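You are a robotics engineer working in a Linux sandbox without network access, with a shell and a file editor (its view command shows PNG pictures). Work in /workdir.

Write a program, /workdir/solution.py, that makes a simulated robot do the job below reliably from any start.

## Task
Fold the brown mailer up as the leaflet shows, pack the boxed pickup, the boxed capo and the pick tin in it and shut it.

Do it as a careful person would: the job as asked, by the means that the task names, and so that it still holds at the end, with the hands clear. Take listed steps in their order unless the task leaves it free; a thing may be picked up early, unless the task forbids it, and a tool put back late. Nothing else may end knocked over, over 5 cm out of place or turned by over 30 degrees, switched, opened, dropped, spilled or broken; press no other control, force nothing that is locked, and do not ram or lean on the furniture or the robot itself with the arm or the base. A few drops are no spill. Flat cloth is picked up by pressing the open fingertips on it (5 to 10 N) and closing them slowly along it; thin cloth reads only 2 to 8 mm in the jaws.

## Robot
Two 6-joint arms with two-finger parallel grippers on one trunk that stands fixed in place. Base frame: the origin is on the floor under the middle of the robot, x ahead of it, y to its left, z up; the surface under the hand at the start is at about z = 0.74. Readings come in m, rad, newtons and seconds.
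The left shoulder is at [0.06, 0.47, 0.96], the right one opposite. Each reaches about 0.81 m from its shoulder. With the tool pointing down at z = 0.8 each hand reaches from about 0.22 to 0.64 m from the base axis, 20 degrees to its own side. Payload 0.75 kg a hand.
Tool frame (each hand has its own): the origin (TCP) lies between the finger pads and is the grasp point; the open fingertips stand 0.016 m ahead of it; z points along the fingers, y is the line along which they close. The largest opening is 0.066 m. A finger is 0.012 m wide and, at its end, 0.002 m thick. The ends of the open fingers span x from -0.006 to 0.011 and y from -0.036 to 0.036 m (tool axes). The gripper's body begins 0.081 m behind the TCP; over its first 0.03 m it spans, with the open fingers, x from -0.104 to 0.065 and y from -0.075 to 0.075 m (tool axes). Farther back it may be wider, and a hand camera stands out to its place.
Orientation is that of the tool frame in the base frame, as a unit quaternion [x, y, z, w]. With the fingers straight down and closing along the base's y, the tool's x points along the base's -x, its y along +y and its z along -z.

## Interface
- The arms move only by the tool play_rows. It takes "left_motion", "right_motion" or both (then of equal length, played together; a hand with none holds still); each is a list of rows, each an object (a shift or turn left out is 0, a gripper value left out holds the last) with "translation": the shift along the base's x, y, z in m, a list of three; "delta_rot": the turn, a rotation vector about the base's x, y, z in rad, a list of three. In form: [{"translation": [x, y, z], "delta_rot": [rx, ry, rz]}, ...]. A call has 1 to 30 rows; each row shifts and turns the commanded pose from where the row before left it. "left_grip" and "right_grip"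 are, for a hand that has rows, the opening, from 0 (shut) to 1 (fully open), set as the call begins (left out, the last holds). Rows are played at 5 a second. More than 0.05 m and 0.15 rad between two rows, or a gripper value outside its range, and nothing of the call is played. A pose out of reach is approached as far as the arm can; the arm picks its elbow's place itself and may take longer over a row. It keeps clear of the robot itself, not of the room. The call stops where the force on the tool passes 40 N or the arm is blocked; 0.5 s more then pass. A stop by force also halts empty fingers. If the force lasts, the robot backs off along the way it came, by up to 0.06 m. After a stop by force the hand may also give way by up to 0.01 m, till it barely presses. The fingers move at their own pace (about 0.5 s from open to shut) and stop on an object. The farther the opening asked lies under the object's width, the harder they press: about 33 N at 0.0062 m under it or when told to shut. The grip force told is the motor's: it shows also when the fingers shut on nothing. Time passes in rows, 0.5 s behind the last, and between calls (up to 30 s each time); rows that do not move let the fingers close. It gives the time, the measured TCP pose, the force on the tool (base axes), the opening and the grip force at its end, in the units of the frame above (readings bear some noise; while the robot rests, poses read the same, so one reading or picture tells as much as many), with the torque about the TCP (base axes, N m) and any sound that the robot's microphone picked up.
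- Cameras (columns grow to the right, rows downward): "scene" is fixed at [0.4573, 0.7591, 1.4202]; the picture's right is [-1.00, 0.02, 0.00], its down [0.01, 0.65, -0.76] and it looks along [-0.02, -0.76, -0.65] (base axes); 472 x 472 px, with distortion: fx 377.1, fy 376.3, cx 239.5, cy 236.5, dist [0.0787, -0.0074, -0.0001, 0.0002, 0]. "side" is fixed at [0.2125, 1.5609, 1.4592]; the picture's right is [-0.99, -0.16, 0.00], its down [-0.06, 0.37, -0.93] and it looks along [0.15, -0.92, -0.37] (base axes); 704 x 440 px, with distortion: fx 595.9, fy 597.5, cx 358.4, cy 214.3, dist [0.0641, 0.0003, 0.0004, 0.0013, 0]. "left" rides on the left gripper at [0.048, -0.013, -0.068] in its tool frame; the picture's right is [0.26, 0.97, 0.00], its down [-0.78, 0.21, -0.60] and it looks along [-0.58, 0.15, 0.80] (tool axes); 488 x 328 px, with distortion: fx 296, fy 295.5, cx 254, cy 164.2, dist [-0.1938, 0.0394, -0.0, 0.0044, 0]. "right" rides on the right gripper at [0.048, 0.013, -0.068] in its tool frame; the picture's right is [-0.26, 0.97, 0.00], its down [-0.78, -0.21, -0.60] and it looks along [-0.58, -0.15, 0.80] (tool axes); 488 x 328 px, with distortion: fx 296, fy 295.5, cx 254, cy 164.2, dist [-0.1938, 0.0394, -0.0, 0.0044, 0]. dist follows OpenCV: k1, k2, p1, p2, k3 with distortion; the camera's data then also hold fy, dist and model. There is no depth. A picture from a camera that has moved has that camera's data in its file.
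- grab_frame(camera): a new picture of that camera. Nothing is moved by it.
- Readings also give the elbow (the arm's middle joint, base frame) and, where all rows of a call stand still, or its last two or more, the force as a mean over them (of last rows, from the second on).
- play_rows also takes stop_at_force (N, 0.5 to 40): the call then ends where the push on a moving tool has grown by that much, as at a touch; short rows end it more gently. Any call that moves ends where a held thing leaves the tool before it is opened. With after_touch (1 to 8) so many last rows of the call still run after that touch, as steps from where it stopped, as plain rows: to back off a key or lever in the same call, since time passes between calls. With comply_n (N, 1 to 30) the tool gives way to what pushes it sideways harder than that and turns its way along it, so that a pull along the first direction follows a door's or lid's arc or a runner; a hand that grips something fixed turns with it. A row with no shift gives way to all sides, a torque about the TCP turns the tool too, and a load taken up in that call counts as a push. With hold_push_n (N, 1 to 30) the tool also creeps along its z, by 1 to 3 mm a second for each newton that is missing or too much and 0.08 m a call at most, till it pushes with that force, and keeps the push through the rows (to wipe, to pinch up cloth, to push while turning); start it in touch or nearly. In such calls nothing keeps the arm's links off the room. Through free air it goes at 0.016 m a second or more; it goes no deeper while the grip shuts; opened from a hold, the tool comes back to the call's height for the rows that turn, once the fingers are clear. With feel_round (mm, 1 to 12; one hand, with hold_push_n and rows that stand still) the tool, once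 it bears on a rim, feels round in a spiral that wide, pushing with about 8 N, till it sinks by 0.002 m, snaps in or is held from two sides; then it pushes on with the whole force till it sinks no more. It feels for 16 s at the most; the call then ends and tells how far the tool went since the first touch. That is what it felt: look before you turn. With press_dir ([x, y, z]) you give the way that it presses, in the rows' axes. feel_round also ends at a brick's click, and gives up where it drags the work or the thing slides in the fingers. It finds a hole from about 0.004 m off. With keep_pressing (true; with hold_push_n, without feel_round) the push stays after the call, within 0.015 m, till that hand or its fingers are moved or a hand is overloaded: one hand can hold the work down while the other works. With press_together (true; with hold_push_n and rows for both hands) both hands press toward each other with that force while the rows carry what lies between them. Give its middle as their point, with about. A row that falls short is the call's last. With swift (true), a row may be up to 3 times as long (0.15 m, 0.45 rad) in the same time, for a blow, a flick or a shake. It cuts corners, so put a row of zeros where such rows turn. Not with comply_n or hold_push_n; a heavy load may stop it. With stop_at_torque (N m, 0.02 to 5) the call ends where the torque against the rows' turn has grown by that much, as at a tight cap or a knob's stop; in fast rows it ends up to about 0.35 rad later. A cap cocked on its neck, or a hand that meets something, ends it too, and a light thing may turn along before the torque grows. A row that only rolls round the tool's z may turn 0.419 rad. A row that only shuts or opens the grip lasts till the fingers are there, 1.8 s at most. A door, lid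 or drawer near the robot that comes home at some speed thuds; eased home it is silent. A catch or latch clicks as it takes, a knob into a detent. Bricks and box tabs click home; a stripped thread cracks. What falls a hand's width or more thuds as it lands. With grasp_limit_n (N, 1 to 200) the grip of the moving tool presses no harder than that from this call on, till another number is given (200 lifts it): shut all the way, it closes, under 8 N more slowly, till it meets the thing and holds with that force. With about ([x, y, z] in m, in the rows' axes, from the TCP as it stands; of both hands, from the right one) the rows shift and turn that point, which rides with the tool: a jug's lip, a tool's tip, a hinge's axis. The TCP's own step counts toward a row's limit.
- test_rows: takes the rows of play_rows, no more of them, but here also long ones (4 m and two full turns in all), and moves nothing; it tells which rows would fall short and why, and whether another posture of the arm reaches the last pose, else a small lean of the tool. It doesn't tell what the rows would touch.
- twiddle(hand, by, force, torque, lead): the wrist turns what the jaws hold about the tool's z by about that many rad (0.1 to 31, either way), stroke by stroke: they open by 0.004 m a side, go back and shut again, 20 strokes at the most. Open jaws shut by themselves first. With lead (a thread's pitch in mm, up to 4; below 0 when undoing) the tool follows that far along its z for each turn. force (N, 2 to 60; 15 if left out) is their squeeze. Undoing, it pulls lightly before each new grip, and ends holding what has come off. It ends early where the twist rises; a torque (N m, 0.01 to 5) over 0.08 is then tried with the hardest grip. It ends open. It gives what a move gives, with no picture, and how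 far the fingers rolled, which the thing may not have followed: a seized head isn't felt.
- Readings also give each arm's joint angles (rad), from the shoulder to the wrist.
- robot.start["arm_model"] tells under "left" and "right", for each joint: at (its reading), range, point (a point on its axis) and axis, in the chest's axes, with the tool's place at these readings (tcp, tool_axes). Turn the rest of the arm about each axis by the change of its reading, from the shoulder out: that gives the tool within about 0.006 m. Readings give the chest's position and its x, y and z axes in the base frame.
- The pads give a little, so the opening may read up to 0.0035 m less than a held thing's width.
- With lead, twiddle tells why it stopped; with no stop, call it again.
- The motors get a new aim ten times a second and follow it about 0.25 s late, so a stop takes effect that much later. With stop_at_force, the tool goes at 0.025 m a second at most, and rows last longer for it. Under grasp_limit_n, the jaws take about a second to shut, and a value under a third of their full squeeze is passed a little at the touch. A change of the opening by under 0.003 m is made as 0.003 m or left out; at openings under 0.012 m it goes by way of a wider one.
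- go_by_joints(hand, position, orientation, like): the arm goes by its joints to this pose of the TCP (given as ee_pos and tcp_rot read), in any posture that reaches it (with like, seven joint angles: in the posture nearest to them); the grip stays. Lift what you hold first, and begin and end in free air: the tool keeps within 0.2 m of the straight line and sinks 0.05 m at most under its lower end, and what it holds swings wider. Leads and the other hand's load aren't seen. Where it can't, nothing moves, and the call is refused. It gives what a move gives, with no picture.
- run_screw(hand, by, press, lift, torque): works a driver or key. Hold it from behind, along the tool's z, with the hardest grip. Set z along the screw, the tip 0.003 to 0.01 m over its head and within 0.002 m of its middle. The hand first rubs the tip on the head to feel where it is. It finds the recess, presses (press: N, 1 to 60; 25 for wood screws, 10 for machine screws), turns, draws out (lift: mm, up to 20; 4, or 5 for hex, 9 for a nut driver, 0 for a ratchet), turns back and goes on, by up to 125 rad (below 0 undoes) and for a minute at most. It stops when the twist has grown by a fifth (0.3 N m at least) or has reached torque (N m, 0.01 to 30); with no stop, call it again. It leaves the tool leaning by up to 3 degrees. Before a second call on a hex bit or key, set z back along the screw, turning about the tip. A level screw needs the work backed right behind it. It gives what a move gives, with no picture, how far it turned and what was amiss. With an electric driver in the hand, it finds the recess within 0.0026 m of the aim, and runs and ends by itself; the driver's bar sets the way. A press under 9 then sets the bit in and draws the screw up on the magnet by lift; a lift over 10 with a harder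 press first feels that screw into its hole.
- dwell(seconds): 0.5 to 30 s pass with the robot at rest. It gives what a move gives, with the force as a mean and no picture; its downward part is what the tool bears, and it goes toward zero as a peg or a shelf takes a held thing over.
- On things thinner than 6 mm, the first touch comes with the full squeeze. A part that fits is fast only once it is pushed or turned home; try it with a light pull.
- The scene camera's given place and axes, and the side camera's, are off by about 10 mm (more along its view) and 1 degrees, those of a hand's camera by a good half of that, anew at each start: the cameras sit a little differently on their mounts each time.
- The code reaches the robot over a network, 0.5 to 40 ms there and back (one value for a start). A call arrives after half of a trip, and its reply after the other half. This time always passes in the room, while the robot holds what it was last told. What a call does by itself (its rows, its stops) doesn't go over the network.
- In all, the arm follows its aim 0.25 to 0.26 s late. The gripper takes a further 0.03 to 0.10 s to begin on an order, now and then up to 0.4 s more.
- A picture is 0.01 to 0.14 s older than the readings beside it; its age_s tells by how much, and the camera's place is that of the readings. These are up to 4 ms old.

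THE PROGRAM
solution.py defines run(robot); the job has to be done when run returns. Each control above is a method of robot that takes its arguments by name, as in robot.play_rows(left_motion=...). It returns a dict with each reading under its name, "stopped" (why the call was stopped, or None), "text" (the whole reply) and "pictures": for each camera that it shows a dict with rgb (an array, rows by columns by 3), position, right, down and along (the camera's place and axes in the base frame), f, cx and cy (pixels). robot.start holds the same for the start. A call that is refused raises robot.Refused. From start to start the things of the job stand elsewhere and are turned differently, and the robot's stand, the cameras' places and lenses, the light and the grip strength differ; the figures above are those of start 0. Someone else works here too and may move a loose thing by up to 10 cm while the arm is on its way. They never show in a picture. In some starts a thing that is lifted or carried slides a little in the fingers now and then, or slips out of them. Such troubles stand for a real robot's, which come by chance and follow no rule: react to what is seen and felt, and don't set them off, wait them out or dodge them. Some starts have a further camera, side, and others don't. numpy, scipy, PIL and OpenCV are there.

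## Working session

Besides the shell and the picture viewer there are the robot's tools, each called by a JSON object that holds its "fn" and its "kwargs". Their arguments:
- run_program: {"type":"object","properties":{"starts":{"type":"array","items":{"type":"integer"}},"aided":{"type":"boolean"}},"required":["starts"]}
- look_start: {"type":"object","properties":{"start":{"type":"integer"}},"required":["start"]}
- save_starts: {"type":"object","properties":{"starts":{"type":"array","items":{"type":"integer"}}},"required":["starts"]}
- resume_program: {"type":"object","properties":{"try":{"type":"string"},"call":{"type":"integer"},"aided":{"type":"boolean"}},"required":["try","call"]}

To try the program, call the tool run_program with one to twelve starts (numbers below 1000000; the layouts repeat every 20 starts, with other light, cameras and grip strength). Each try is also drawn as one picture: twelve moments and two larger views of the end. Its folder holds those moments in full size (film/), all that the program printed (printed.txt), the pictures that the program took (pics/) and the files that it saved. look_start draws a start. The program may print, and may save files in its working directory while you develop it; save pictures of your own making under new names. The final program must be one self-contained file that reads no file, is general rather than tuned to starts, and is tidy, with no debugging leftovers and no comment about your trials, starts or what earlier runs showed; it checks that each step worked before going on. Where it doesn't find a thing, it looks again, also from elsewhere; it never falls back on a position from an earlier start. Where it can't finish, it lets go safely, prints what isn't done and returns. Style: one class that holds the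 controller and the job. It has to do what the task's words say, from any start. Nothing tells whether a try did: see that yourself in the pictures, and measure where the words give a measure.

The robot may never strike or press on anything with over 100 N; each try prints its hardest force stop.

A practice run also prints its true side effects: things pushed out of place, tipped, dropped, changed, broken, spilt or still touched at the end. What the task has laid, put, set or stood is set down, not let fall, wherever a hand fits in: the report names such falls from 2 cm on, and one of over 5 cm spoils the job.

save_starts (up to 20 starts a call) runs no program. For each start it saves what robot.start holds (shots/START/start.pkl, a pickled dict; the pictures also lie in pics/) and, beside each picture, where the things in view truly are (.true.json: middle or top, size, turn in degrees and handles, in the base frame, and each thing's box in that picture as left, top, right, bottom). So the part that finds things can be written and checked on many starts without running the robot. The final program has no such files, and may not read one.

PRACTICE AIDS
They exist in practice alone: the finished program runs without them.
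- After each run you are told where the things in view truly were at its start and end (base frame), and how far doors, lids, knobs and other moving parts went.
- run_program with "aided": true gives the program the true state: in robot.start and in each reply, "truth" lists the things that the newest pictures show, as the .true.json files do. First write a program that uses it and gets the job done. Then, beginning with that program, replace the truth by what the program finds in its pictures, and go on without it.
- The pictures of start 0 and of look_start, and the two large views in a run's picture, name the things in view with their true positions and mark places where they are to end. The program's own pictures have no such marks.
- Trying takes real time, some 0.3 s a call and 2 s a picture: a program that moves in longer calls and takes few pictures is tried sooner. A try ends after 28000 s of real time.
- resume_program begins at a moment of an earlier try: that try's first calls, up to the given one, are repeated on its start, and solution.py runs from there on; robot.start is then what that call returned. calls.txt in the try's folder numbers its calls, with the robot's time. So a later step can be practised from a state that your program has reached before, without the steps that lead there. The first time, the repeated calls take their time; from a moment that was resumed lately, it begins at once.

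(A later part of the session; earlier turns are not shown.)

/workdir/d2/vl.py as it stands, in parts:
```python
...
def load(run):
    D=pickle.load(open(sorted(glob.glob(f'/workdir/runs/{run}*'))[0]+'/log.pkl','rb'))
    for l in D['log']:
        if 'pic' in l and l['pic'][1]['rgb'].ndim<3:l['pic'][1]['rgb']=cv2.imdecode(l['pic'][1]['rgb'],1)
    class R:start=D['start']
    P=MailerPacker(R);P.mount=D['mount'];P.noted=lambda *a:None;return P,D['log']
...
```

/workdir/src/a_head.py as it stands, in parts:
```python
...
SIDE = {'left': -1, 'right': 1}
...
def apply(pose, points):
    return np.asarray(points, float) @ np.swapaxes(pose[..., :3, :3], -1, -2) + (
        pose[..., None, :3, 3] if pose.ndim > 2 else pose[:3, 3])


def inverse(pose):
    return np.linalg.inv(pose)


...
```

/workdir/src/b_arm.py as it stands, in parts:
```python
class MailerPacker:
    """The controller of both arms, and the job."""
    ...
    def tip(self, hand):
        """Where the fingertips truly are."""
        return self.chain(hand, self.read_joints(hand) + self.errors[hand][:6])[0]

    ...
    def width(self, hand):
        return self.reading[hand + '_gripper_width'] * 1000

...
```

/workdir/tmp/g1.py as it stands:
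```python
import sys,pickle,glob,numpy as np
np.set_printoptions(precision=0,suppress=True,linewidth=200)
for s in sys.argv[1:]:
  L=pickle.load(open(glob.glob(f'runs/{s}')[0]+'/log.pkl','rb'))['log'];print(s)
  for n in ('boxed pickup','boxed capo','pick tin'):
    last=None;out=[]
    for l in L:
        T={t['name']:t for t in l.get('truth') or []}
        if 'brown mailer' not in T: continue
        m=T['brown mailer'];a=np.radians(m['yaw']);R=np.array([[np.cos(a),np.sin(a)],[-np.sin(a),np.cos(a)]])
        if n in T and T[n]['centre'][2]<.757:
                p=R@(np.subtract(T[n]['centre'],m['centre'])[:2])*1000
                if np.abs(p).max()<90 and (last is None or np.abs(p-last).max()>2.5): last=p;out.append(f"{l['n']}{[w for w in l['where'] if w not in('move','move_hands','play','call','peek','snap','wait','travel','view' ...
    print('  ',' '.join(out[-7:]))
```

```bash
cd /workdir; for b in 069 070 071; do for d in runs/${b}_*; do echo -n "${d:5:3} ${d: -3}: "; grep "^CHECK 4 " $d/out.txt | grep -o "\b[LR][TIO]=[-0-9]*" | sort | tr '\n' ' '; echo; done; done; for s in 511 518 505; do echo == $s;  awk '/CHECK 2 /,/CHECK 4 /' runs/071_start$s/out.txt | cut -c1-190; done
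```

```text
069 302: LI=7 LT=90 RI=14 RT=86 
069 303: LI=9 LT=90 RI=12 RT=88 
069 304: LI=9 LT=90 RI=12 RT=87 
069 305: LI=11 LT=87 RI=11 RT=88 
069 307: LI=6 LT=92 RI=5 RT=92 
069 309: LI=9 LT=90 RI=13 RT=88 
069 310: LI=7 LT=92 RI=15 RT=86 
069 311: LI=9 LT=90 RI=12 RT=87 
069 313: LI=7 LT=92 RI=10 RT=90 
069 316: LI=6 LT=92 RI=85 RT=14 
069 318: LI=10 LT=90 RI=18 RT=82 
069 319: LI=6 LT=92 RI=12 RT=87 
070 400: LI=8 LT=91 RI=15 RT=87 
070 401: LI=10 LT=87 RI=14 RT=86 
070 402: LI=10 LT=90 RI=6 RT=91 
070 404: LI=8 LT=91 RI=14 RT=87 
070 406: 
070 408: LI=9 LT=90 RI=7 RT=92 
070 409: LI=7 LT=91 RI=9 RT=83 
070 412: LI=9 LT=91 RI=18 RT=86 
070 414: LI=10 LT=90 RI=16 RT=88 
070 415: LI=20 LT=84 RI=19 RT=85 
070 416: 
070 417: LI=10 LT=91 RI=9 RT=84 
071 400: LI=5 LT=92 RI=9 RT=90 
071 402: LI=8 LT=91 RI=8 RT=91 
071 406: LI=11 LT=88 RI=6 RT=92 
071 416: LI=8 LT=90 RI=8 RT=90 
071 503: LI=8 LT=91 RI=6 RT=92 
071 505: LI=6 LT=92 RI=17 RT=83 
071 507: LI=8 LT=91 RI=9 RT=91 
071 510: LI=9 LT=91 RI=17 RT=86 
071 511: LI=6 LT=92 RI=88 RT=14 
071 513: LI=7 LT=90 RI=6 RT=92 
071 518: LI=9 LT=90 RI=91 RT=4 
071 519: LI=10 LT=88 RI=13 RT=88 
== 511
CHECK 2 258 t=429 [ 278.  207. -106.] LBE=90 RBE=95
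263 pinch: box[0. 0. 0.] LBE=93 w2.0 e[-1. -3. -2.]
270 look r1 149:0.99 e[-0.3 -0.9 -0.9] d1.1 
278 look l1 115:1.00 e[-1.1  2.4 -0.6] d1.1 LBE=97(90)~5
289 look l1 144:1.00 e[-0.1  0.9 -0.4] d1.1 LBE=97(90)~5
    6:1/51/3 13:4/51/3 20:8/51/4 28:12/51/3 33:-1/20/0
322 caught: box[ 3.  1. -1.] LBE=90 w66.1 e[ 1. -3. -1.]
    6:1/48/3 13:5/46/3 20:9/46/3 28:14/46/3 36:23/44/3 38:25/38/3
359 caught: box[ 4.  2. -1.] LT=9 LI=3 w65.5 e[ 1. -3. -0.]
364 up: box[ 4.  2. -1.] LO=12 LT=46 LI=17 w53.9 e[-1.  0. -0.]
366 top: box[ 4.  2. -1.] LO=-0 LT=156 LI=14 w53.6 e[-1. -0.  1.]
369 free: box[ 4.  2. -1.] LT=92 LI=6 w53.6 e[ 2. -2. -0.]
373 look l1 176:1.00 e[ 1.   1.1 -0.4] d1.2 LBE=98(90)~5 LT=98(92)~0
CHECK 3 376 t=588 [296. 221. -94.] LBE=90 LT=92 LI=6 RBE=95
388 look r1 175:0.96 e[ 0.8  0.3 -0.7] d1.2 LBE=97(90)~3 LT=98(92)~5
    6:0/55/4 13:4/54/2 20:8/54/3 28:14/55/3 36:22/54/2 43:25/54/3 46:24/20/0
429 caught: box[-1.  0.  1.] RT=9 RI=20 w65.8 e[-1. -1. -1.]
434 up: box[-1.  0.  1.] RO=7 RT=27 RI=50 w54.5 e[ 3.  2. -3.]
436 top: box[-1.  0.  1.] RO=-0 RI=146 w53.9 e[0. 2. 1.]
439 free: box[-1.  0.  1.] RT=14 RI=88 w53.9 e[-1. -1. -1.]
443 LOST right 1 [0.2 0.8 0.7]
447 look r1 135:0.96 e[-1.4 -2.5 -0. ] d1.7 LBE=97(90)~5 LT=98(92)~5 RT=94(14)~1
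CHECK 4 450 t=694 [295. 218. -93.] LBE=90 LT=92 LI=6 RBE=95 RT=14 RI=88
== 518
CHECK 2 274 t=453 [ 283.  204. -105.] LBE=92 RBE=91
279 pinch: box[-0. -1. -1.]  w2.0 e[ 1.  0. -2.]
287 look r1 208:0.96 e[0.1 2.3 0.4] d1.2 
295 look l1 218:1.00 e[-2.3 -0.7  0.8] d1.1 
306 look l1 161:0.99 e[-0.5  0.6  1. ] d1.1 
    6:0/56/2 13:4/56/3 20:7/56/3 28:11/56/3 36:16/56/3 40:27/44/2
341 caught: box[ 4.  1. -1.] LT=9 LI=5 w66.0 e[ 2. -3. -2.]
346 up: box[ 4.  1. -1.] LO=12 LT=43 LI=22 w54.6 e[-1.  2. -0.]
348 top: box[ 4.  1. -1.] LO=-0 LT=154 LI=18 w54.1 e[1. 1. 0.]
351 free: box[ 4.  1. -1.] LT=91 LI=9 w53.9 e[ 2.  1. -1.]
355 look l1 177:1.00 e[-0.5  0.9  0.6] d1.1 LT=99(91)~1
CHECK 3 358 t=583 [289. 222. -93.] LBE=92 LT=91 LI=9 RBE=91
370 look r1 176:0.95 e[0.  1.1 0.3] d1.4 LT=99(91)~5
    6:1/50/4 13:4/49/2 20:10/46/3 28:15/46/4 36:15/46/3 43:14/46/2 46:9/20/1
410 caught: box[-1.  1. -0.] RI=27 w65.8 e[-1. -0.  2.]
415 up: box[-1.  1. -0.] RI=64 RO=7 RT=11 w54.3 e[ 3.  3. -1.]
417 top: box[-1.  1. -0.] RI=155 RO=-0 RT=15 w53.9 e[2. 3. 2.]
420 free: box[-1.  1. -0.] RI=91 RT=4 w53.7 e[-1.  1.  2.]
424 look r1 167:0.76 e[-3.6 -7.1  1.3] d1.2 LT=99(90)~5 RT=94(4)~0
CHECK 4 427 t=683 [287. 216. -93.] LBE=91 LT=90 LI=9 RI=91 RBE=91 RT=4
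== 505
CHECK 2 280 t=457 [ 278.  200. -102.] RBE=91 LBE=90
285 pinch: box[ 2. -0.  0.]  w1.8 e[ 1. -3. -1.]
292 look r1 210:0.98 e[-1.9  1.4 -0.1] d1.2 
300 look l1 126:1.00 e[-0.3  0.5  0.2] d1.1 
311 look l1 130:1.00 e[ 0.7  0.  -0.6] d1.0 
    6:1/55/2 13:4/52/2 20:8/52/2 28:12/52/3 36:17/52/3 40:28/47/3
346 caught: box[ 3.  2. -1.] LT=9 LI=3 w65.5 e[ 0. -2.  1.]
351 up: box[ 3.  2. -1.] LO=7 LT=52 LI=17 w54.1 e[-4.  1. -0.]
353 top: box[ 3.  2. -1.] LO=-0 LT=156 LI=15 w53.6 e[-2.  0. -0.]
356 free: box[ 3.  2. -1.] LT=92 LI=6 w53.6 e[-0.  1. -0.]
360 look l1 135:1.00 e[ 0.8 -0.9  0.1] d1.2 LT=97(92)~1
CHECK 3 363 t=576 [296. 219. -94.] RBE=91 LBE=90 LT=92 LI=6
376 look r1 185:0.95 e[-1.2  1.2 -0.3] d1.3 
    6:0/53/2 13:4/50/2 20:7/50/3 28:13/50/2 36:23/50/2 43:27/50/2 46:30/21/1
415 caught: box[1. 2. 0.] RT=12 RI=14 w66.0 e[1. 2. 3.]
420 up: box[1. 2. 0.] RO=9 RT=36 RI=34 w54.5 e[4. 4. 1.]
422 top: box[1. 2. 0.] RO=-0 RT=140 RI=32 w54.1 e[2. 5. 3.]
425 free: box[1. 2. 0.] RT=83 RI=17 w54.1 e[1. 3. 2.]
429 look r1 164:0.98 e[0.1 0.1 0.2] d1.4 RT=97(83)~4
CHECK 4 432 t=670 [296. 220. -94.] RBE=91 RT=83 RI=17 LBE=90 LT=92 LI=6
```

```bash
cd /workdir; cat > tmp/h1.py <<'E'
import sys,glob;sys.path.insert(0,'d2')
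from vl import *
import pickle
def series(run,hand):
    D=pickle.load(open(glob.glob(f'runs/{run}*')[0]+'/log.pkl','rb'));L=D['log']
    class R:start=D['start']
    P=MailerPacker(R);now={};out=[];cur=[]
    for l in L:
        for t in l.get('truth') or []:
            if 'now' in t:now[t['name'][13:]]=t['now']
        w=l['where']
        if f'{hand}_hook' in w and 'close_lightly' in w:
            P.reading=l;P.errors=l['errors'];tip=inverse(l['box'])@P.tip(hand);g=inverse(l['box'])@l['goal'][hand];wd=P.width(hand)
            f=[apply(tip,(0,s*wd/2,0)) for s in(-1,1)];f=max(f,key=lambda p:abs(p[0]))
            tilt=np.degrees(np.arcsin(tip[0,2]))*SIDE[hand]
            cur.append((l['n'],abs(f[0])-172.6,f[2],tilt,wd,l[hand+'_gripper_force'],now.get(hand+' outer wall',0),now.get(hand+' wall top',0),now.get(hand+' inner wall',0)))
        elif cur:out.append(np.array(cur));cur=[]
    return out
if __name__=='__main__':
  for a in sys.argv[1:]:
    run,hand=a.split(':')
    for S in series(run,hand):
        print(a,' '.join(f'[z{z:.0f} r{np.hypot(x,z):.0f} w{w:.0f} f{f:.1f} {o:.0f},{t:.0f},{i:.0f}]' for n,x,z,tl,w,f,o,t,i in S[-13:]))
E
python tmp/h1.py 071_start511:right 071_start511:left 071_start518:right 071_start518:left 071_start505:right 071_start507:right 071_start513:right 069_start316:right
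```

```text
071_start511:right [z35 r76 w55 f2.4 3,11,11] [z36 r76 w55 f3.1 2,14,14] [z39 r75 w55 f3.1 1,17,16] [z43 r75 w54 f2.9 1,19,16] [z45 r75 w54 f2.3 -0,22,18] [z48 r75 w54 f2.7 -0,23,19] [z50 r74 w54 f2.2 -0,23,21] [z54 r74 w54 f2.6 -0,25,24] [z59 r74 w46 f1.8 -0,26,31] [z63 r74 w35 f1.0 -0,25,38] [z66 r73 w23 f1.7 -0,25,44] [z66 r73 w20 f1.1 -0,24,46] [z67 r73 w20 f0.4 -0,24,46]
071_start511:left [z15 r71 w51 f2.5 3,3,3] [z19 r72 w51 f2.7 3,4,4] [z21 r72 w51 f2.9 3,5,5] [z24 r72 w51 f2.5 4,6,6] [z28 r72 w51 f3.7 4,8,7] [z30 r72 w51 f3.2 4,9,8] [z34 r73 w51 f2.9 4,11,11] [z36 r73 w51 f3.1 4,12,12] [z39 r73 w51 f3.0 3,13,13] [z43 r66 w42 f0.1 1,-1,-1] [z45 r62 w26 f0.1 1,-1,-1] [z46 r60 w20 f0.0 1,-1,-1] [z46 r60 w20 f0.0 1,-1,-1]
071_start511:left [z18 r70 w46 f3.0 2,5,5] [z21 r71 w46 f3.0 2,6,6] [z24 r71 w46 f2.8 2,8,7] [z27 r71 w46 f3.1 2,9,8] [z31 r71 w46 f2.9 2,11,10] [z34 r71 w46 f3.0 1,13,13] [z37 r71 w46 f3.0 1,14,14] [z40 r71 w46 f2.6 1,16,15] [z43 r71 w46 f2.7 0,21,15] [z45 r71 w44 f2.8 -0,23,15] [z45 r71 w44 f2.6 -0,23,15] [z49 r71 w39 f3.4 -0,25,17] [z49 r71 w38 f3.0 -0,25,17]
071_start518:right [z30 r72 w46 f3.6 -0,12,12] [z33 r72 w46 f3.4 -0,14,14] [z38 r72 w46 f3.8 -0,15,17] [z40 r72 w46 f2.4 -0,15,20] [z43 r71 w46 f3.4 -0,15,23] [z45 r71 w46 f2.6 -0,15,26] [z50 r71 w46 f2.8 -0,15,31] [z52 r71 w46 f2.6 -0,15,33] [z53 r71 w46 f2.0 -0,14,36] [z58 r71 w38 f2.2 -0,11,47] [z61 r70 w27 f1.9 -0,9,54] [z63 r70 w20 f0.8 -0,9,58] [z63 r70 w20 f1.1 -0,9,58]
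071_start518:left [z20 r73 w56 f2.3 4,4,4] [z24 r73 w56 f2.1 4,6,5] [z27 r73 w56 f2.7 5,7,6] [z31 r74 w56 f2.8 5,8,8] [z33 r74 w56 f2.5 5,9,9] [z35 r73 w56 f2.6 4,11,11] [z39 r74 w56 f3.1 4,13,12] [z41 r74 w56 f2.4 3,14,14] [z44 r74 w56 f3.2 3,16,15] [z47 r74 w56 f1.8 2,20,16] [z52 r72 w48 f2.6 -0,27,19] [z52 r72 w44 f2.1 -0,27,20] [z52 r72 w44 f2.4 -0,27,20]
071_start505:right [z32 r75 w50 f2.6 3,11,10] [z34 r75 w50 f3.0 2,12,12] [z35 r74 w50 f2.4 2,13,13] [z41 r75 w50 f2.5 2,15,15] [z43 r74 w50 f2.4 1,19,16] [z46 r74 w50 f2.3 -0,23,17] [z48 r74 w50 f2.4 -0,24,18] [z51 r74 w50 f2.6 -0,27,19] [z52 r74 w50 f2.5 -0,27,19] [z60 r74 w40 f2.2 -0,30,26] [z63 r73 w28 f1.7 -0,30,31] [z65 r74 w21 f1.2 -0,30,35] [z66 r74 w21 f1.3 -0,30,35]
071_start507:right [z18 r74 w51 f1.9 4,4,4] [z22 r74 w49 f3.2 2,6,6] [z22 r74 w49 f3.7 2,7,6] [z24 r74 w49 f3.5 2,8,7] [z28 r74 w49 f3.0 3,9,8] [z30 r74 w49 f2.1 2,10,10] [z34 r74 w49 f3.1 2,12,11] [z38 r75 w49 f3.4 3,13,13] [z40 r75 w49 f3.1 3,14,14] [z43 r75 w48 f3.2 2,17,15] [z46 r74 w48 f2.1 1,21,17] [z50 r73 w45 f2.2 -0,25,20] [z50 r73 w45 f2.1 -0,25,20]
071_start513:right [z22 r70 w40 f3.1 4,5,5] [z23 r70 w40 f2.7 4,6,5] [z28 r71 w40 f2.5 4,7,7] [z32 r71 w40 f2.8 3,10,10] [z34 r71 w40 f3.1 3,12,11] [z37 r71 w40 f2.6 3,13,13] [z38 r71 w40 f3.2 3,14,13] [z44 r72 w40 f2.6 2,17,15] [z47 r72 w40 f2.5 2,21,15] [z50 r71 w38 f2.7 -0,28,16] [z52 r71 w34 f2.7 -0,29,16] [z53 r71 w31 f2.6 -0,29,17] [z53 r71 w31 f2.3 -0,30,17]
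069_start316:right [z14 r73 w52 f2.8 3,3,3] [z17 r74 w52 f2.0 3,4,3] [z20 r74 w53 f2.4 3,5,5] [z25 r74 w53 f3.0 4,7,6] [z28 r74 w53 f2.9 4,8,8] [z32 r74 w53 f2.7 3,10,10] [z34 r75 w53 f2.9 3,11,11] [z35 r74 w53 f3.3 2,13,12] [z40 r75 w53 f2.6 3,14,14] [z47 r68 w39 f0.1 1,-0,-1] [z48 r64 w24 f0.0 1,-0,-1] [z49 r63 w21 f0.1 1,-0,-1] [z49 r64 w21 f0.0 1,-0,-1]
069_start316:right [z32 r73 w49 f3.3 1,12,12] [z34 r73 w49 f2.9 2,13,13] [z37 r73 w49 f2.3 2,15,14] [z39 r73 w49 f3.1 0,17,15] [z43 r73 w48 f2.2 0,21,16] [z47 r72 w46 f3.1 -0,23,19] [z47 r72 w46 f2.5 -0,23,19] [z49 r72 w46 f2.5 -0,23,21] [z52 r72 w46 f2.9 -0,24,23] [z58 r72 w39 f2.9 -0,24,31] [z61 r72 w30 f1.7 -0,24,36] [z64 r72 w20 f1.6 -0,23,43] [z64 r72 w20 f1.5 -0,23,43]
```

```bash
cd /workdir; for d in runs/071_*; do echo "${d: -3}: $(grep -B1 'caught:' $d/out.txt | grep -v '^--' | paste - - | sed -E 's/.* ([0-9]+:[-0-9]+\/[0-9]+)\/[0-9]+ ([0-9]+:[-0-9]+\/[0-9]+)\/[0-9]+\t[0-9]+ caught: box\[[^]]*\]( tilt[0-9]+)? (.*) w[0-9].*/[\1 \2 \4]/' | tr '\n' ' ')"; done | cut -c1-420
```

```text
400: [20:25/38 28:33/35 LBE=12] [28:32/56 30:37/55 RBE=12] [36:16/54 40:28/46 LBE=91 LT=8 LI=2] [36:22/59 38:24/55 RT=7 RI=4] 
402: [28:33/32 30:34/32 LBE=12] [28:32/45 30:36/45 RBE=13] [36:15/49 38:22/46 LBE=92 LT=5 LI=3] [28:10/56 33:-0/21 ] [28:13/50 36:30/22 RI=4 RT=12] [13:17/39 18:28/21 ] 
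406: [28:32/33 30:34/33 LBE=12] [13:13/45 20:11/20 RBE=11] [13:24/40 20:49/20 RBE=23]     6:39/23/2	293 caught: box[-2. -3.  1.]  w65.8 e[-2.  1.  2.] [36:19/47 40:27/31 LBE=91 LI=7 LT=10] [36:19/51 40:30/48 RI=3 RT=9] 
416: [28:32/39 30:36/33 LBE=14] [28:32/43 30:36/43 RBE=12] [36:19/48 38:23/44 LT=6 LI=4] [36:19/52 40:27/47 RI=4 RT=8] 
503: [28:32/36 30:35/36 LBE=12] [28:34/42 30:36/42 RBE=12] [36:21/49 40:26/45 LT=8 LI=4] [28:14/48 30:1/19 ] [28:18/47 33:24/19 RT=8] [13:21/26 16:23/23 ] [13:21/31 16:25/22 ] 
505: [20:23/38 28:8/19 LBE=8] [28:32/48 30:35/48 RBE=12] [36:17/52 40:28/47 LT=9 LI=3] [43:27/50 46:30/21 RT=12 RI=14] 
507: [20:23/36 23:28/33 LBE=9] [28:33/46 30:35/46 RBE=12] [36:15/52 40:27/41 LT=10 LI=5] [36:21/48 38:25/45 RI=5 RT=7] 
510: [28:33/38 30:35/38 LBE=12] [28:33/52 30:36/52 RBE=12] [36:19/55 40:26/49 LT=8 LI=5] [43:21/51 46:21/51 RI=10 RT=7] 
511: [28:32/40 30:36/34 LBE=15] [28:35/51 30:36/51 RBE=14] [28:12/51 33:-1/20 LBE=90] [36:23/44 38:25/38 LT=9 LI=3] [43:25/54 46:24/20 RT=9 RI=20] 
513: [28:32/28 30:36/28 LBE=12] [28:34/42 30:35/42 RBE=12] [28:14/47 33:0/21 ] [28:15/44 36:22/22 LI=4 LT=7] [13:18/26 16:20/23 ] [36:21/40 38:30/31 RT=10 RI=2] 
518: [28:31/36 30:36/31 LBE=15] [28:34/45 30:36/45 RBE=14] [36:16/56 40:27/44 LT=9 LI=5] [43:14/46 46:9/20 RI=27] 
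519: [28:32/42 30:36/39 LBE=14] [28:31/50 30:36/50 RBE=12] [36:19/52 40:26/42 LT=10 LI=6] [36:19/55 40:28/37 RT=10 RI=9] 
```

```bash
cd /workdir; cat d2/lg.py; cat > tmp/f1.py <<'E'
import sys,glob,pickle,numpy as np
np.set_printoptions(precision=0,suppress=True,linewidth=200)
for run in sorted(glob.glob('runs/071_*')):
    L=pickle.load(open(run+'/log.pkl','rb'))['log'];o=[]
    for hand,step in (('right','left_back_ear'),('left','right_back_ear'),('right','left_hook'),('left','right_hook')):
        F=np.array([l[hand+'_contact_force'] for l in L if step in l['where'] and 'fold_flat' in l['where'] and 'left_ee_pos' in l])
        n=np.linalg.norm(F,axis=1);o.append(f'{F[0]}->{F[n.argmax()]}')
    print(run[-3:],' '.join(o))
E
python tmp/f1.py
```

```text
import sys;sys.path.insert(0,'/workdir/d2')
from vl import *
P,L=load(sys.argv[1]);a,b=map(int,sys.argv[2:4])
for l in L:
    if a<=l['n']<=b and 'left_ee_pos' in l:
        P.reading=l;P.errors=l['errors'];o=''
        for h in (sys.argv[4:] or HANDS):o+=f" | {h[0]} {apply(inverse(l['box']),P.tip(h)[:3,3])} e{l['box'][:3,:3].T@(P.tip(h)-l['goal'][h])[:3,3]} F{np.round(l[h+'_contact_force'])} w{P.width(h):.1f}"
        print(l['n'],'/'.join(w for w in l['where'][1:] if w not in('move','move_hands','play','call'))[-28:],o,(l['stopped'] or '')[:30])
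400 [ 4.  9. 18.]->[ 0.  1. 22.] [ 2. -2. 17.]->[ 3. -1. 20.] [ 6. 13. 16.]->[ 6. 13. 16.] [-2. -3. 24.]->[-1. -2. 26.]
402 [ 4.  9. 17.]->[ 2.  1. 21.] [ 4. -3. 16.]->[ 2.  0. 20.] [ 4.  8. 17.]->[-1.  0. 22.] [-5.  0. 29.]->[-4.  1. 30.]
406 [ 4.  5. 18.]->[ 2.  2. 22.] [ 4. -3. 14.]->[ 2.  0. 22.] [ 4. 11. 17.]->[ 0.  2. 22.] [-1. -2. 23.]->[-2. -0. 25.]
416 [ 4.  7. 17.]->[ 2.  3. 20.] [ 5. -2. 15.]->[ 3. -1. 19.] [ 4. 10. 16.]->[ 1.  2. 21.] [-4. -0. 23.]->[-3. -1. 25.]
503 [ 2.  4. 17.]->[-0.  1. 22.] [ 3. -1. 19.]->[ 3. -1. 23.] [ 4. 11. 16.]->[ 0.  2. 22.] [-4.  1. 32.]->[-3.  2. 33.]
505 [ 4.  7. 17.]->[ 2.  3. 20.] [ 4. -2. 14.]->[ 2.  0. 19.] [ 3.  9. 16.]->[ 1.  1. 21.] [-1. -2. 25.]->[-2.  0. 26.]
507 [ 5. 12. 17.]->[ 5. 12. 17.] [ 5. -3. 16.]->[ 3. -1. 21.] [ 4. 10. 18.]->[-0.  1. 23.] [-0. -1. 24.]->[-1.  1. 26.]
510 [ 4.  8. 16.]->[ 3.  7. 19.] [ 3. -2. 19.]->[ 2.  1. 22.] [ 0.  0. 16.]->[-0. -0. 21.] [-4.  0. 28.]->[-4.  0. 28.]
511 [ 4.  7. 15.]->[-0. -0. 22.] [ 4. -3. 15.]->[ 2. -1. 19.] [ 2.  7. 16.]->[ 0. -1. 23.] [-3. -1. 25.]->[-3.  0. 27.]
513 [ 5.  9. 16.]->[ 2.  3. 21.] [ 2. -1. 15.]->[ 2.  0. 20.] [ 1.  5. 17.]->[-1. -1. 22.] [-1. -3. 17.]->[-1. -0. 21.]
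518 [ 4.  8. 17.]->[ 2.  4. 20.] [ 1. -1. 20.]->[ 2.  0. 22.] [ 2.  7. 16.]->[ 1.  2. 20.] [-0. -3. 22.]->[-2. -1. 23.]
519 [ 4.  9. 16.]->[ 3.  6. 19.] [ 2. -2. 14.]->[ 3.  0. 19.] [ 4. 11. 16.]->[ 1.  1. 22.] [-1. -1. 19.]->[-2.  0. 21.]
```

```bash
cd /workdir; for d in runs/070_* runs/071_*; do echo -n "${d:5:3}_${d: -3}:$(grep -c 'SOUND.*click' $d/out.txt) "; done; echo; awk '/CHECK 10 /,/TROUBLE 1138/' runs/071_start519/out.txt | cut -c1-170 | grep -v "LOST" | tail -62; python tmp/g1.py 071_start519
```

```text
070_400:0 070_401:2 070_402:2 070_404:2 070_406:0 070_408:2 070_409:2 070_412:2 070_414:2 070_415:2 070_416:0 070_417:2 071_400:2 071_402:2 071_406:2 071_416:2 071_503:2 071_505:2 071_507:2 071_510:2 071_511:1 071_513:2 071_518:1 071_519:2 
875 look l1 175:0.97 e[-1.  -0.7  0.3] d1.5 
879 over: box[ 1.  1. -0.]  w41.4 e[-1. -1. -5.]
884 placed: box[-1.  0. -0.]  w49.3 e[-1.  1.  0.]
889 no fit pick tin in box [-53.6   1.9  90. ] 0.751 0
CHECK 13 890 t=1434 [356.  88. -11.] B=90 RO=90 RBE=90 F=89 RT=84 RFE=90 LO=90 LBE=90 LT=81 LI=99 LFE=90 RI=96
894 look r1 216:0.93 e[-2.1 -3.3 -0.7] d1.3 
899 pinch: box[-1.  4.  1.]  w8.4 e[-0.  0. -1.]
908 look l1 164:0.99 e[-1.2  0.3 -0.7] d1.2 
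917 pinch: box[-1.  1.  1.]  w1.9 e[-0.  0. -2.]
922 look l1 133:0.95 e[-1.4  1.2 -0.8] d1.1 
927 pinch: box[1. 1. 1.]  w1.9 e[2. 2. 2.]
929 top: box[ 1.  1. -0.] L=1 T=111 w1.9 e[ 1. -0.  3.]
934 free: box[1. 1. 1.] T=59 w24.8 e[1. 0. 0.]
CHECK 14 935 t=1521 [387. 132. -91.] B=89 RO=90 RBE=90 F=90 RT=84 RFE=90 LO=90 LBE=90 LT=81 LI=99 T=59 LFE=90 RI=95
    0/0.1/2 10/0.3/3 37/1.4/4 85/1.8/3 119/1.1/3
951 swept: box[2. 1. 1.] B=91 LW=119 w65.9 e[ 2. -1.  3.]
955 top: box[2. 1. 1.] LW=160 w14.1 e[-5.  4.  2.]
958 free: box[2. 1. 1.] B=89 LW=96 w65.7 e[1. 1. 1.]
CHECK 15 961 t=1559 [387. 132. -91.] B=89 RO=90 RBE=90 F=90 RT=85 RFE=90 LO=90 LBE=90 LW=96 LT=81 LI=99 T=59 LFE=90 RI=95
968 pinch: box[2. 2. 1.]  w2.3 e[1. 1. 2.]
974 look r1 325:0.92 e[-0.4 -1.  -0.5] d1.2 
    0/0.5/2 10/0.6/6 45/2.9/2 91/1.7/4 123/1.1/2
990 swept: box[-1.  0. -1.] RW=123 w65.9 e[-0. -1. -1.]
994 top: box[-1.  0.  0.] RW=163 w15.1 e[ 3.  3. -3.]
997 free: box[-2.  0. -1.] RW=95 w65.9 e[ 0.  1. -1.]
CHECK 16 1000 t=1630 [388. 129. -91.] B=90 RO=90 RBE=90 F=90 RT=85 RFE=90 LO=90 LBE=90 RW=95 LW=96 LT=81 LI=99 T=59 LFE=90 RI=95
1006 look l1 221:0.95 e[-1.4 -0.3  0.5] d1.2 
1010 1,58,62: box[-0.  1. -0.]  w61.9 e[0. 1. 2.]
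1012 5,82,62: box[-0.  1. -0.] L=3 T=78 w61.9 e[-0.  2.  5.]
1014 10,99,56: box[-0.  1. -0.] L=7 T=96 w56.1 e[0. 3. 6.]
1016 18,103,46: box[-0.  1. -0.] L=13 T=102 w46.0 e[-0.  3.  7.]
1018 30,108,46: box[-0.  1. -0.] L=23 T=108 w46.2 e[1. 1. 6.]
1020 42,111,46: box[-0.  1. -0.] L=32 T=111 w46.6 e[1. 2. 9.]
1022 55,112,46: box[1. 2. 1.] L=47 T=114 w46.6 e[2. 1. 6.]
1024 68,112,46: box[2. 3. 1.] L=62 T=111 w47.0 e[2. 0. 4.]
1026 70: box[1. 3. 1.] T=78 w65.9 e[3. 4. 5.]
1028 80: box[1. 3. 1.] L=75 T=66 w65.9 e[3. 2. 4.]
1030 91: box[1. 3. 1.] L=85 T=60 w65.9 e[3. 2. 6.]
1032 pressed: box[1. 3. 1.] T=54 w65.9 e[2. 2. 4.]
1037 free: box[-0.  2.  1.] L=55 w65.9 e[2. 1. 3.]
Trouble in shutting the lid: the mailer is not to be seen.
TROUBLE 1061 the mailer is not to be seen ['lid', 'look', 'look']
1064 trouble: box[-3.  4. -1.] T=57 w65.9 e[1. 2. 2.] w65.9 e[ 1. -3.  1.]
1077 look l1 111:0.98 e[-1.2 -0.7 -0.7] d1.2 L=56(55)~2 T=107(57)~3
WRONG 1077 False {'tuck': 57} {'tuck': 107} [-1. -1. -1.]
1083 look l1 194:0.70 e[-3.7 -0.9 -0.4] d1.1 T=107(57)~2
WRONG 1083 False {'tuck': 57} {'tuck': 107} [-4. -1. -0.]
1087 57,107,62: box[ 2. 17. -2.] L=66 T=71 w62.2 e[ 2. -1.  2.]
1089 57,82,62: box[ 2. 18. -2.] L=58 T=66 w61.9 e[1. 2. 2.]
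1091 57,99,56: box[ 2. 18. -2.] L=60 T=74 w56.3 e[ 1. -1.  1.]
1093 57,103,46: box[ 2. 19. -2.] L=62 w46.2 e[ 1. -0.  2.]
1095 57,108,46: box[ 2. 20. -2.] T=75 w46.2 e[ 1. -1.  2.]
1097 57,111,46: box[ 3. 22. -2.]  w46.2 e[ 2. -1.  2.]
1099 57,112,46: box[ 3. 22. -2.]  w46.2 e[ 1. -2.  2.]
1101 68,112,46: box[ 3. 23. -3.] L=71 w46.2 e[ 1. -0.  1.]
1103 70: box[ 3. 23. -3.] T=66 w65.9 e[1. 3. 3.]
1105 80: box[ 3. 23. -3.] L=78 w65.9 e[1. 3. 4.]
1107 91: box[ 3. 23. -3.] L=86 T=57 w65.7 e[1. 3. 6.]
1109 pressed: box[ 3. 23. -3.] T=52 w65.9 e[0. 3. 4.]
1114 free: box[ 1. 22. -3.] L=60 T=53 w65.9 e[2. 1. 2.]
Trouble in shutting the lid: the mailer is not to be seen.
TROUBLE 1138 the mailer is not to be seen ['lid', 'look', 'look']
071_start519
   781set_down:[-0. -3.]87 837set_down:[-4. -2.]87 883set_down:[ 5. -1.]86 1195look:[ 8. -4.]87 1369look:[ 8. -7.]88
   833set_down:[55.  7.]89 1025press_lid:[58.  7.]89 1373look:[64.  4.]90
   883set_down:[-54.   2.]90 904slide:[-53.  -1.]92 1126look:[-53.  -5.]92 1280look:[-54.  -7.]92 1357look:[-53. -10.]93
```

```bash
cd /workdir; for d in runs/070_* runs/071_*; do grep -q " 68,112" $d/out.txt && echo "${d:5:3}_${d: -3} $(grep -m1 -B1 -A4 ' 68,112' $d/out.txt | sed -E 's/^[0-9]+ ([^:]*): box\[[^]]*\]( tilt[0-9]+)?//; s/ w[0-9.]+ e\[ *[-0-9]+\. +([-0-9]+)\. +([-0-9]+)\.\]/ (\1,\2) |/' | tr -d '\n')"; done | cut -c1-220; python d2/sheet.py 071_start519 1022,1024,1026,1037
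```

```text
070_401  L=53 (-2,4) | L=68 T=104 (-2,2) |  (4,4) | L=77 T=100 (3,4) | L=89 T=90 (3,2) | L=91 T=88 (1,-1) |
070_404  L=54 (-3,4) | L=69 T=108 (-3,1) | L=66 T=103 (4,3) | L=78 T=99 (3,3) | L=91 T=88 (1,2) |  (1,1) |
070_408  L=51 T=109 (-0,7) | L=66 T=107 (-1,4) | T=104 (3,5) | L=76 T=100 (2,6) | L=88 T=91 (1,4) | L=91 T=88 (-1,1) |
070_409  L=52 (-1,5) | L=67 T=106 (-1,2) |  (4,4) | L=77 T=100 (3,4) | L=89 T=90 (2,3) | L=91 T=88 (1,0) |
070_412  L=53 (-1,5) | L=68 T=108 (-2,2) | L=66 T=104 (3,4) | L=77 T=100 (2,3) | L=89 T=91 (2,2) | L=91 T=88 (0,-0) |
070_415  L=50 (1,6) | L=66 T=112 (-0,3) | T=104 (4,4) | L=78 T=100 (3,3) | L=90 T=90 (2,2) |  (2,1) |
070_417  L=52 (-2,5) | L=68 T=108 (-3,2) | T=104 (3,3) | L=78 T=100 (2,3) | L=90 T=90 (1,2) |  (0,0) |
071_400  L=51 T=112 (-2,5) | L=67 T=110 (-2,2) | T=104 (4,4) | L=77 T=100 (2,3) | L=89 T=91 (2,3) | L=91 T=88 (0,-0) |
071_402  L=50 (3,5) | L=66 T=112 (0,1) | T=104 (6,2) | L=78 T=99 (5,1) | L=91 T=89 (5,1) |  (5,-0) |
071_416  L=54 (-0,2) | L=68 T=110 (-1,0) | T=103 (4,2) | L=78 T=99 (3,2) | L=91 T=88 (1,1) |  (1,1) |
071_503  L=50 (0,4) | L=67 T=112 (-2,0) | T=104 (3,2) | L=77 T=100 (3,2) | L=90 T=90 (2,0) |  (1,-1) |
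071_505  L=54 (-1,2) | L=68 T=107 (-2,0) | L=65 T=104 (5,4) | L=77 T=100 (3,3) | L=90 T=90 (2,2) | L=91 T=88 (0,-1) |
071_507  L=51 (-0,4) | L=66 T=111 (-1,1) | T=104 (4,4) | L=77 T=100 (2,2) | L=89 T=91 (2,2) | L=91 T=88 (-0,-1) |
071_510  L=53 (1,3) | L=68 T=108 (-0,-1) | T=103 (4,1) | L=79 T=99 (3,1) | L=91 T=89 (3,1) |  (3,-0) |
071_513  L=51 T=115 (2,4) | L=68 T=113 (-0,1) | L=66 T=104 (6,3) | L=77 T=100 (5,2) | L=90 T=89 (4,1) |  (3,-1) |
071_519  L=47 T=114 (1,6) | L=62 T=111 (0,4) | T=78 (4,5) | L=75 T=66 (2,4) | L=85 T=60 (2,6) | T=54 (2,4) |
```

View /workdir/tmp/a.png

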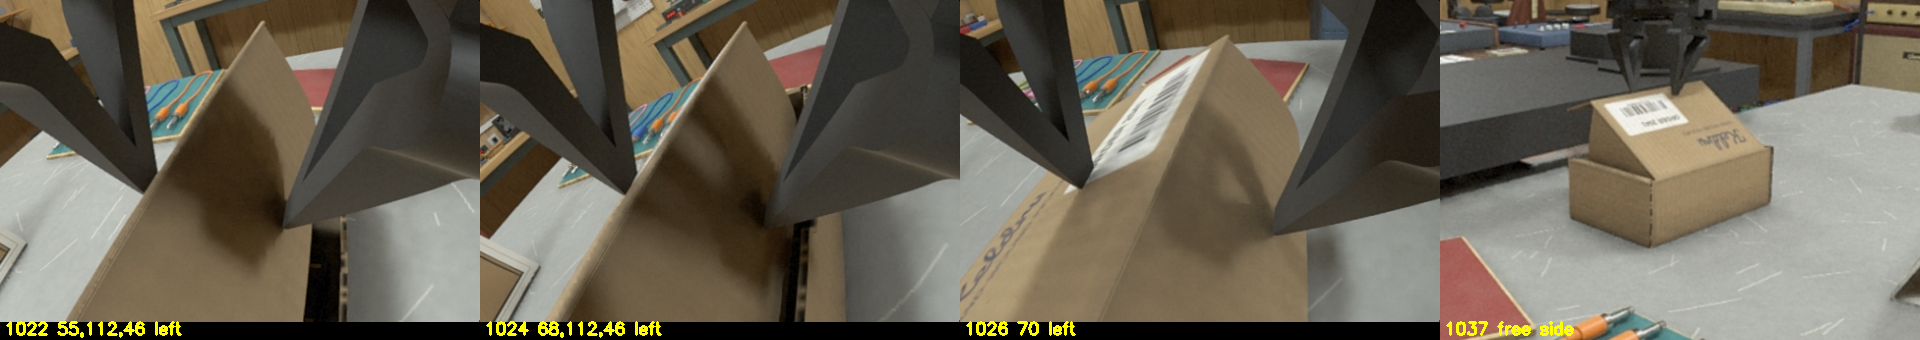

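```bash
cd /workdir; python - <<'E'
import json,glob
j=json.load(open(glob.glob('shots/2/pics/*scene.true.json')[0]));j=j if isinstance(j,list) else j['things']
for t in j:
    if 'board' in t['name'] or 'boxed' in t['name'] or 'tin' in t['name']:print({k:v for k,v in t.items() if k!='box'})
E
grep -n "good\|TROUBLE\|picked" runs/071_start402/out.txt | cut -c1-150 | sed -n 2,22p; cat > tmp/g2.py <<'E'
import sys,pickle,glob,numpy as np
np.set_printoptions(precision=0,suppress=True,linewidth=200)
for s in sys.argv[1:]:
  L=pickle.load(open(glob.glob(f'runs/{s}')[0]+'/log.pkl','rb'))['log'];print(s)
  for n in ('boxed pickup','boxed capo','pick tin','red goods board'):
    last=None;out=[]
    for l in L:
        T={t['name']:t for t in l.get('truth') or []}
        if n in T:
            p=np.array(T[n]['centre'])*1000
            if p[2]>765 or p[1]>20:continue
            if last is None or np.abs(p-last).max()>3: last=p;out.append(f"{l['n']}{[w for w in l['where'] if w not in('move','move_hands','play','call','peek','snap','wait')][-1]}:{p}{T[n]['yaw']:.0f}")
    if len(out)>1:print('  ',n,' '.join(out[:7]))
E
python tmp/g2.py $(ls runs | grep -E "^07[01]_")
```

```text
{'name': 'boxed pickup', 'centre': [0.605, -0.084, 0.76], 'size': [0.1, 0.045, 0.022], 'yaw': 132.0, 'tilt': 0, 'foot_top_z': [0.749, 0.771]}
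{'name': 'boxed capo', 'centre': [0.491, -0.187, 0.758], 'size': [0.085, 0.036, 0.018], 'yaw': 132.0, 'tilt': 0, 'foot_top_z': [0.749, 0.767]}
{'name': 'pick tin', 'centre': [0.548, -0.135, 0.757], 'size': [0.06, 0.042, 0.016], 'yaw': 132.0, 'tilt': 0, 'foot_top_z': [0.749, 0.765]}
{'name': 'red goods board', 'centre': [0.549, -0.134, 0.744], 'size': [0.13, 0.22, 0.009], 'yaw': 132.0, 'tilt': 0, 'foot_top_z': [0.74, 0.749]}
159:874 good boxed pickup 4 off 3.6 z 749 (100, 22, 45) e [-0.8 -4.4  2.4]
160:878 good boxed pickup 2 off 1.0 z 749 (100, 45, 22) e [ 4.9  4.5 -2. ]
162:TROUBLE 886 the boxed pickup was out of reach ['pack', 'pick']
165:909 good boxed pickup 4 off 3.1 z 749 (100, 45, 22) e [ 3.5  0.9 -1.7]
167:917 good boxed pickup 2 off 2.8 z 749 (100, 45, 22) e [3.5 2.4 2.1]
168:921 good boxed pickup 2 off 1.1 z 749 (100, 45, 22) e [ 1.1  3.4 -2.3]
170:TROUBLE 927 something is in the way beside the boxed pickup ['pack', 'pick']
174:954 good boxed pickup 4 off 2.4 z 749 (100, 45, 22) e [ 2.1  1.1 -0.8]
175:958 good boxed pickup 2 off 1.7 z 749 (100, 45, 22) e [ 1.9  2.1 -0.3]
177:TROUBLE 964 something is in the way beside the boxed pickup ['pack', 'pick']
181:990 good boxed pickup 2 off 1.9 z 749 (100, 45, 22) e [ 3.3  3.2 -1.2]
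182:995 good boxed pickup 2 off 0.9 z 749 (100, 45, 22) e [ 4.5  2.3 -2.8]
183:1004 picked: box[-1. -1. -0.]  w48.0 e[-1. -1. -7.]
189:1037 good boxed capo 4 off 0.7 z 749 (85, 36, 18) e [6.4 2.6 1.2]
190:1042 good boxed capo 4 off 0.5 z 749 (85, 36, 18) e [4.4 2.5 0.8]
191:1054 picked: box[-1.  2. -0.]  w35.7 e[-2. -2. -7.]
197:1084 good pick tin 4 off 0.9 z 749 (60, 42, 16) e [5.9 1.7 2.1]
198:1088 good pick tin 2 off 0.9 z 749 (60, 42, 16) e [6.  1.2 1.6]
199:1102 picked: box[-1.  0. -0.]  w41.2 e[-3.  1. -5.]
070_start400
070_start401
   boxed capo 1anchor:[ 420. -231.  758.]-84 924pick:[ 416. -232.  758.]-84
070_start402
070_start404
   boxed pickup 1anchor:[428. -61. 760.]154 506front_wall:[430. -56. 760.]155 562slide:[421. -61. 760.]158 591slide:[450. -92. 760.]147 820pick:[ 444. -101.  760.]147
   boxed capo 1anchor:[ 361. -200.  758.]154 562slide:[ 360. -206.  758.]157 591slide:[ 360. -222.  758.]145
   pick tin 1anchor:[ 395. -130.  757.]154 562slide:[ 390. -136.  757.]157 591slide:[ 404. -159.  757.]145
   red goods board 2anchor:[ 396. -128.  744.]154 568travel:[ 391. -134.  744.]157 681slide:[ 405. -157.  744.]145
070_start406
070_start408
070_start409
070_start412
070_start414
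   boxed pickup 1anchor:[ 414. -248.  760.]113 879pick:[ 409. -250.  760.]113
070_start415
070_start416
070_start417
071_start400
   red goods board 1anchor:[ 427. -228.  744.]-81 792pick:[ 423. -228.  744.]-81
071_start402
   boxed pickup 1anchor:[605. -84. 760.]132 884draw_nearer:[ 571. -107.  760.]132 927touch_down:[ 575. -105.  760.]132
   boxed capo 1anchor:[ 491. -187.  758.]132 1050touch_down:[ 495. -185.  758.]132 1052pick:[ 489. -190.  758.]132
   pick tin 1anchor:[ 548. -135.  757.]132 884draw_nearer:[ 542. -140.  757.]132 927touch_down:[ 546. -138.  757.]132 935let_go:[ 537. -142.  757.]132 972let_go:[ 528. -147.  757.]132 1048touch_down:[ 532. -145.  757.]132
   red goods board 3travel:[ 549. -134.  744.]132 1047pick:[ 553. -133.  744.]132
071_start406
   boxed pickup 1anchor:[ 313. -288.  760.]-73 860pick:[ 308. -290.  760.]-73
   boxed capo 1anchor:[ 461. -244.  758.]-73 901travel:[ 436. -246.  758.]-74 902pick:[ 430. -246.  758.]-74
   pick tin 1anchor:[ 387. -266.  757.]-73 974let_go:[ 391. -263.  757.]-72
071_start416
   boxed capo 1anchor:[411. -85. 758.]14 847pick:[412. -89. 758.]14
071_start503
   boxed pickup 1anchor:[ 254. -122.  760.]-75 51slide:[ 253. -130.  760.]-79
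   boxed capo 1anchor:[403. -82. 758.]-75 51slide:[ 404. -100.  758.]-79 74slide:[ 404. -104.  758.]-80
   pick tin 1anchor:[ 329. -102.  757.]-75 51slide:[ 328. -115.  757.]-79 1076pick:[ 324. -119.  757.]-79
   red goods board 1anchor:[ 327. -102.  744.]-75 56travel:[ 326. -116.  744.]-79
071_start505
071_start507
   pick tin 1anchor:[ 389. -155.  757.]-51 822pick:[ 383. -159.  757.]-51
   red goods board 1anchor:[ 387. -156.  744.]-51 822pick:[ 380. -162.  744.]-52
071_start510
071_start511
071_start513
071_start518
   boxed pickup 1anchor:[ 402. -142.  760.]80 995travel:[ 361. -248.  760.]81
   boxed capo 1anchor:[ 250. -116.  758.]80 995travel:[ 208. -225.  758.]80
   pick tin 1anchor:[ 326. -129.  757.]80 995travel:[ 285. -236.  757.]80
   red goods board 1anchor:[ 328. -129.  744.]80 1022travel:[ 286. -239.  744.]80
071_start519
   pick tin 1anchor:[ 384. -201.  757.]-110 866pick:[ 379. -201.  758.]-108
```

```bash
cd /workdir; python - <<'E'
import pickle,glob,numpy as np
np.set_printoptions(precision=0,suppress=True,linewidth=200)
L=pickle.load(open('runs/070_start404/log.pkl','rb'))['log']
for l in L:
    if l['n'] in (505,506,507,561,562,563,590,591,592,680,681):
        T={t['name']:t for t in l.get('truth') or []}
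        print(l['n'],l['where'][1:5],[(n[:9],np.array(T[n]['centre'])*1000,T[n]['yaw']) for n in('brown mailer','red goods board','boxed pickup') if n in T])
E
grep CHECK runs/070_start404/out.txt | cut -c1-60 | sed -n 5,10p; python d2/sheet.py 070_start404 | cut -c1-1 >/dev/null; python - <<'E'
import json,glob,numpy as np
for n in range(20):
    f=glob.glob(f'/workdir/shots/{n}/pics/*.true.json');T={}
    for g in f:
        j=json.load(open(g));j=j if isinstance(j,list) else j['things']
        T.update({t['name']:t for t in j})
    b=T.get('red goods board')
    if b:
        a=np.radians(b['yaw']);R=np.array([[np.cos(a),-np.sin(a)],[np.sin(a),np.cos(a)]]);C=np.array([(x,y) for x in(-65,65) for y in(-110,110)])@R.T+np.array(b['centre'][:2])*1000
        C=C[np.argsort(-C[:,1])][:2];print(n,C.round().astype(int).tolist(),end='; ')
E
```

```text
505 ['front_wall', 'peek'] [('brown mai', array([369., 145., 745.]), -8.0), ('red goods', array([ 396., -128.,  744.]), 154.0), ('boxed pic', array([432., -52., 768.]), 156.0)]
506 ['front_wall', 'move', 'move_hands', 'play'] [('brown mai', array([368., 150., 742.]), -9.0), ('red goods', array([ 395., -129.,  744.]), 154.0), ('boxed pic', array([430., -56., 760.]), 155.0)]
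507 ['front_wall', 'push_over', 'move', 'move_hands'] [('brown mai', array([368., 151., 741.]), -9.0), ('red goods', array([ 395., -129.,  744.]), 154.0), ('boxed pic', array([428., -58., 760.]), 156.0)]
561 ['right_front_ear', 'bring', 'park', 'travel'] [('brown mai', array([393., 123., 742.]), -8.0), ('boxed pic', array([428., -58., 760.]), 156.0)]
562 ['right_front_ear', 'bring', 'carry', 'slide'] [('brown mai', array([334., 176., 741.]), -75.0), ('boxed pic', array([421., -61., 760.]), 158.0)]
563 ['right_front_ear', 'bring', 'look', 'look'] [('brown mai', array([332., 176., 742.]), -76.0), ('boxed pic', array([421., -61., 760.]), 158.0)]
590 ['right_side', 'bring_by_ear', 'bring', 'park'] [('brown mai', array([323., 177., 742.]), -75.0), ('boxed pic', array([421., -61., 760.]), 158.0)]
591 ['right_side', 'bring_by_ear', 'bring', 'carry'] [('brown mai', array([400., 148., 742.]), -56.0), ('boxed pic', array([450., -92., 760.]), 147.0)]
592 ['right_side', 'bring_by_ear', 'bring', 'look'] [('brown mai', array([403., 146., 742.]), -55.0), ('boxed pic', array([450., -92., 760.]), 147.0)]
680 ['left_front_ear', 'bring_by_wall', 'bring', 'park'] [('brown mai', array([409., 149., 748.]), -52.0), ('boxed pic', array([450., -92., 760.]), 147.0)]
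681 ['left_front_ear', 'bring_by_wall', 'bring', 'carry'] [('brown mai', array([445., 110., 742.]), -59.0), ('red goods', array([ 405., -157.,  744.]), 145.0), ('boxed pic', array([450., -92., 760.]), 147.0)]
CHECK 4 473 t=751 [300. 238. -91.] RBE=90 RT=87 RI=14 LBE=92
CHECK 5 520 t=841 [369. 159.  -7.] F=77 RFE=-13 RBE=90 RT=87
CHECK 6 556 t=901 [388. 122.  -7.] F=79 B=48 RFE=-13 RBE=90 
CHECK 7 588 t=978 [322. 180. -74.] F=84 B=48 RFE=83 RBE=90 R
CHECK 8 678 t=1100 [400. 148. -53.] F=88 RO=90 B=92 RFE=90 R
CHECK 9 698 t=1138 [444. 115. -59.] F=87 RO=90 B=90 RFE=90 R
0 [[525, -147], [308, -181]]; 1 [[445, -163], [226, -186]]; 2 [[587, -12], [674, -109]]; 3 [[416, -11], [204, -68]]; 4 [[386, -1], [503, -58]]; 5 [[363, -61], [276, -158]]; 6 [[471, -173], [261, -237]]; 7 [[432, -36], [513, -137]]; 8 [[317, -95], [516, -188]]; 11 [[361, -46], [478, -101]]; 12 [[359, -110], [234, -146]]; 13 [[538, -215], [319, -227]]; 14 [[421, -174], [218, -260]]; 15 [[425, -78], [234, -188]]; 16 [[467, -40], [341, -71]]; 17 [[487, -184], [267, -192]]; 18 [[231, -46], [448, -84]]; 19 [[301, -102], [508, -178]]; 
```

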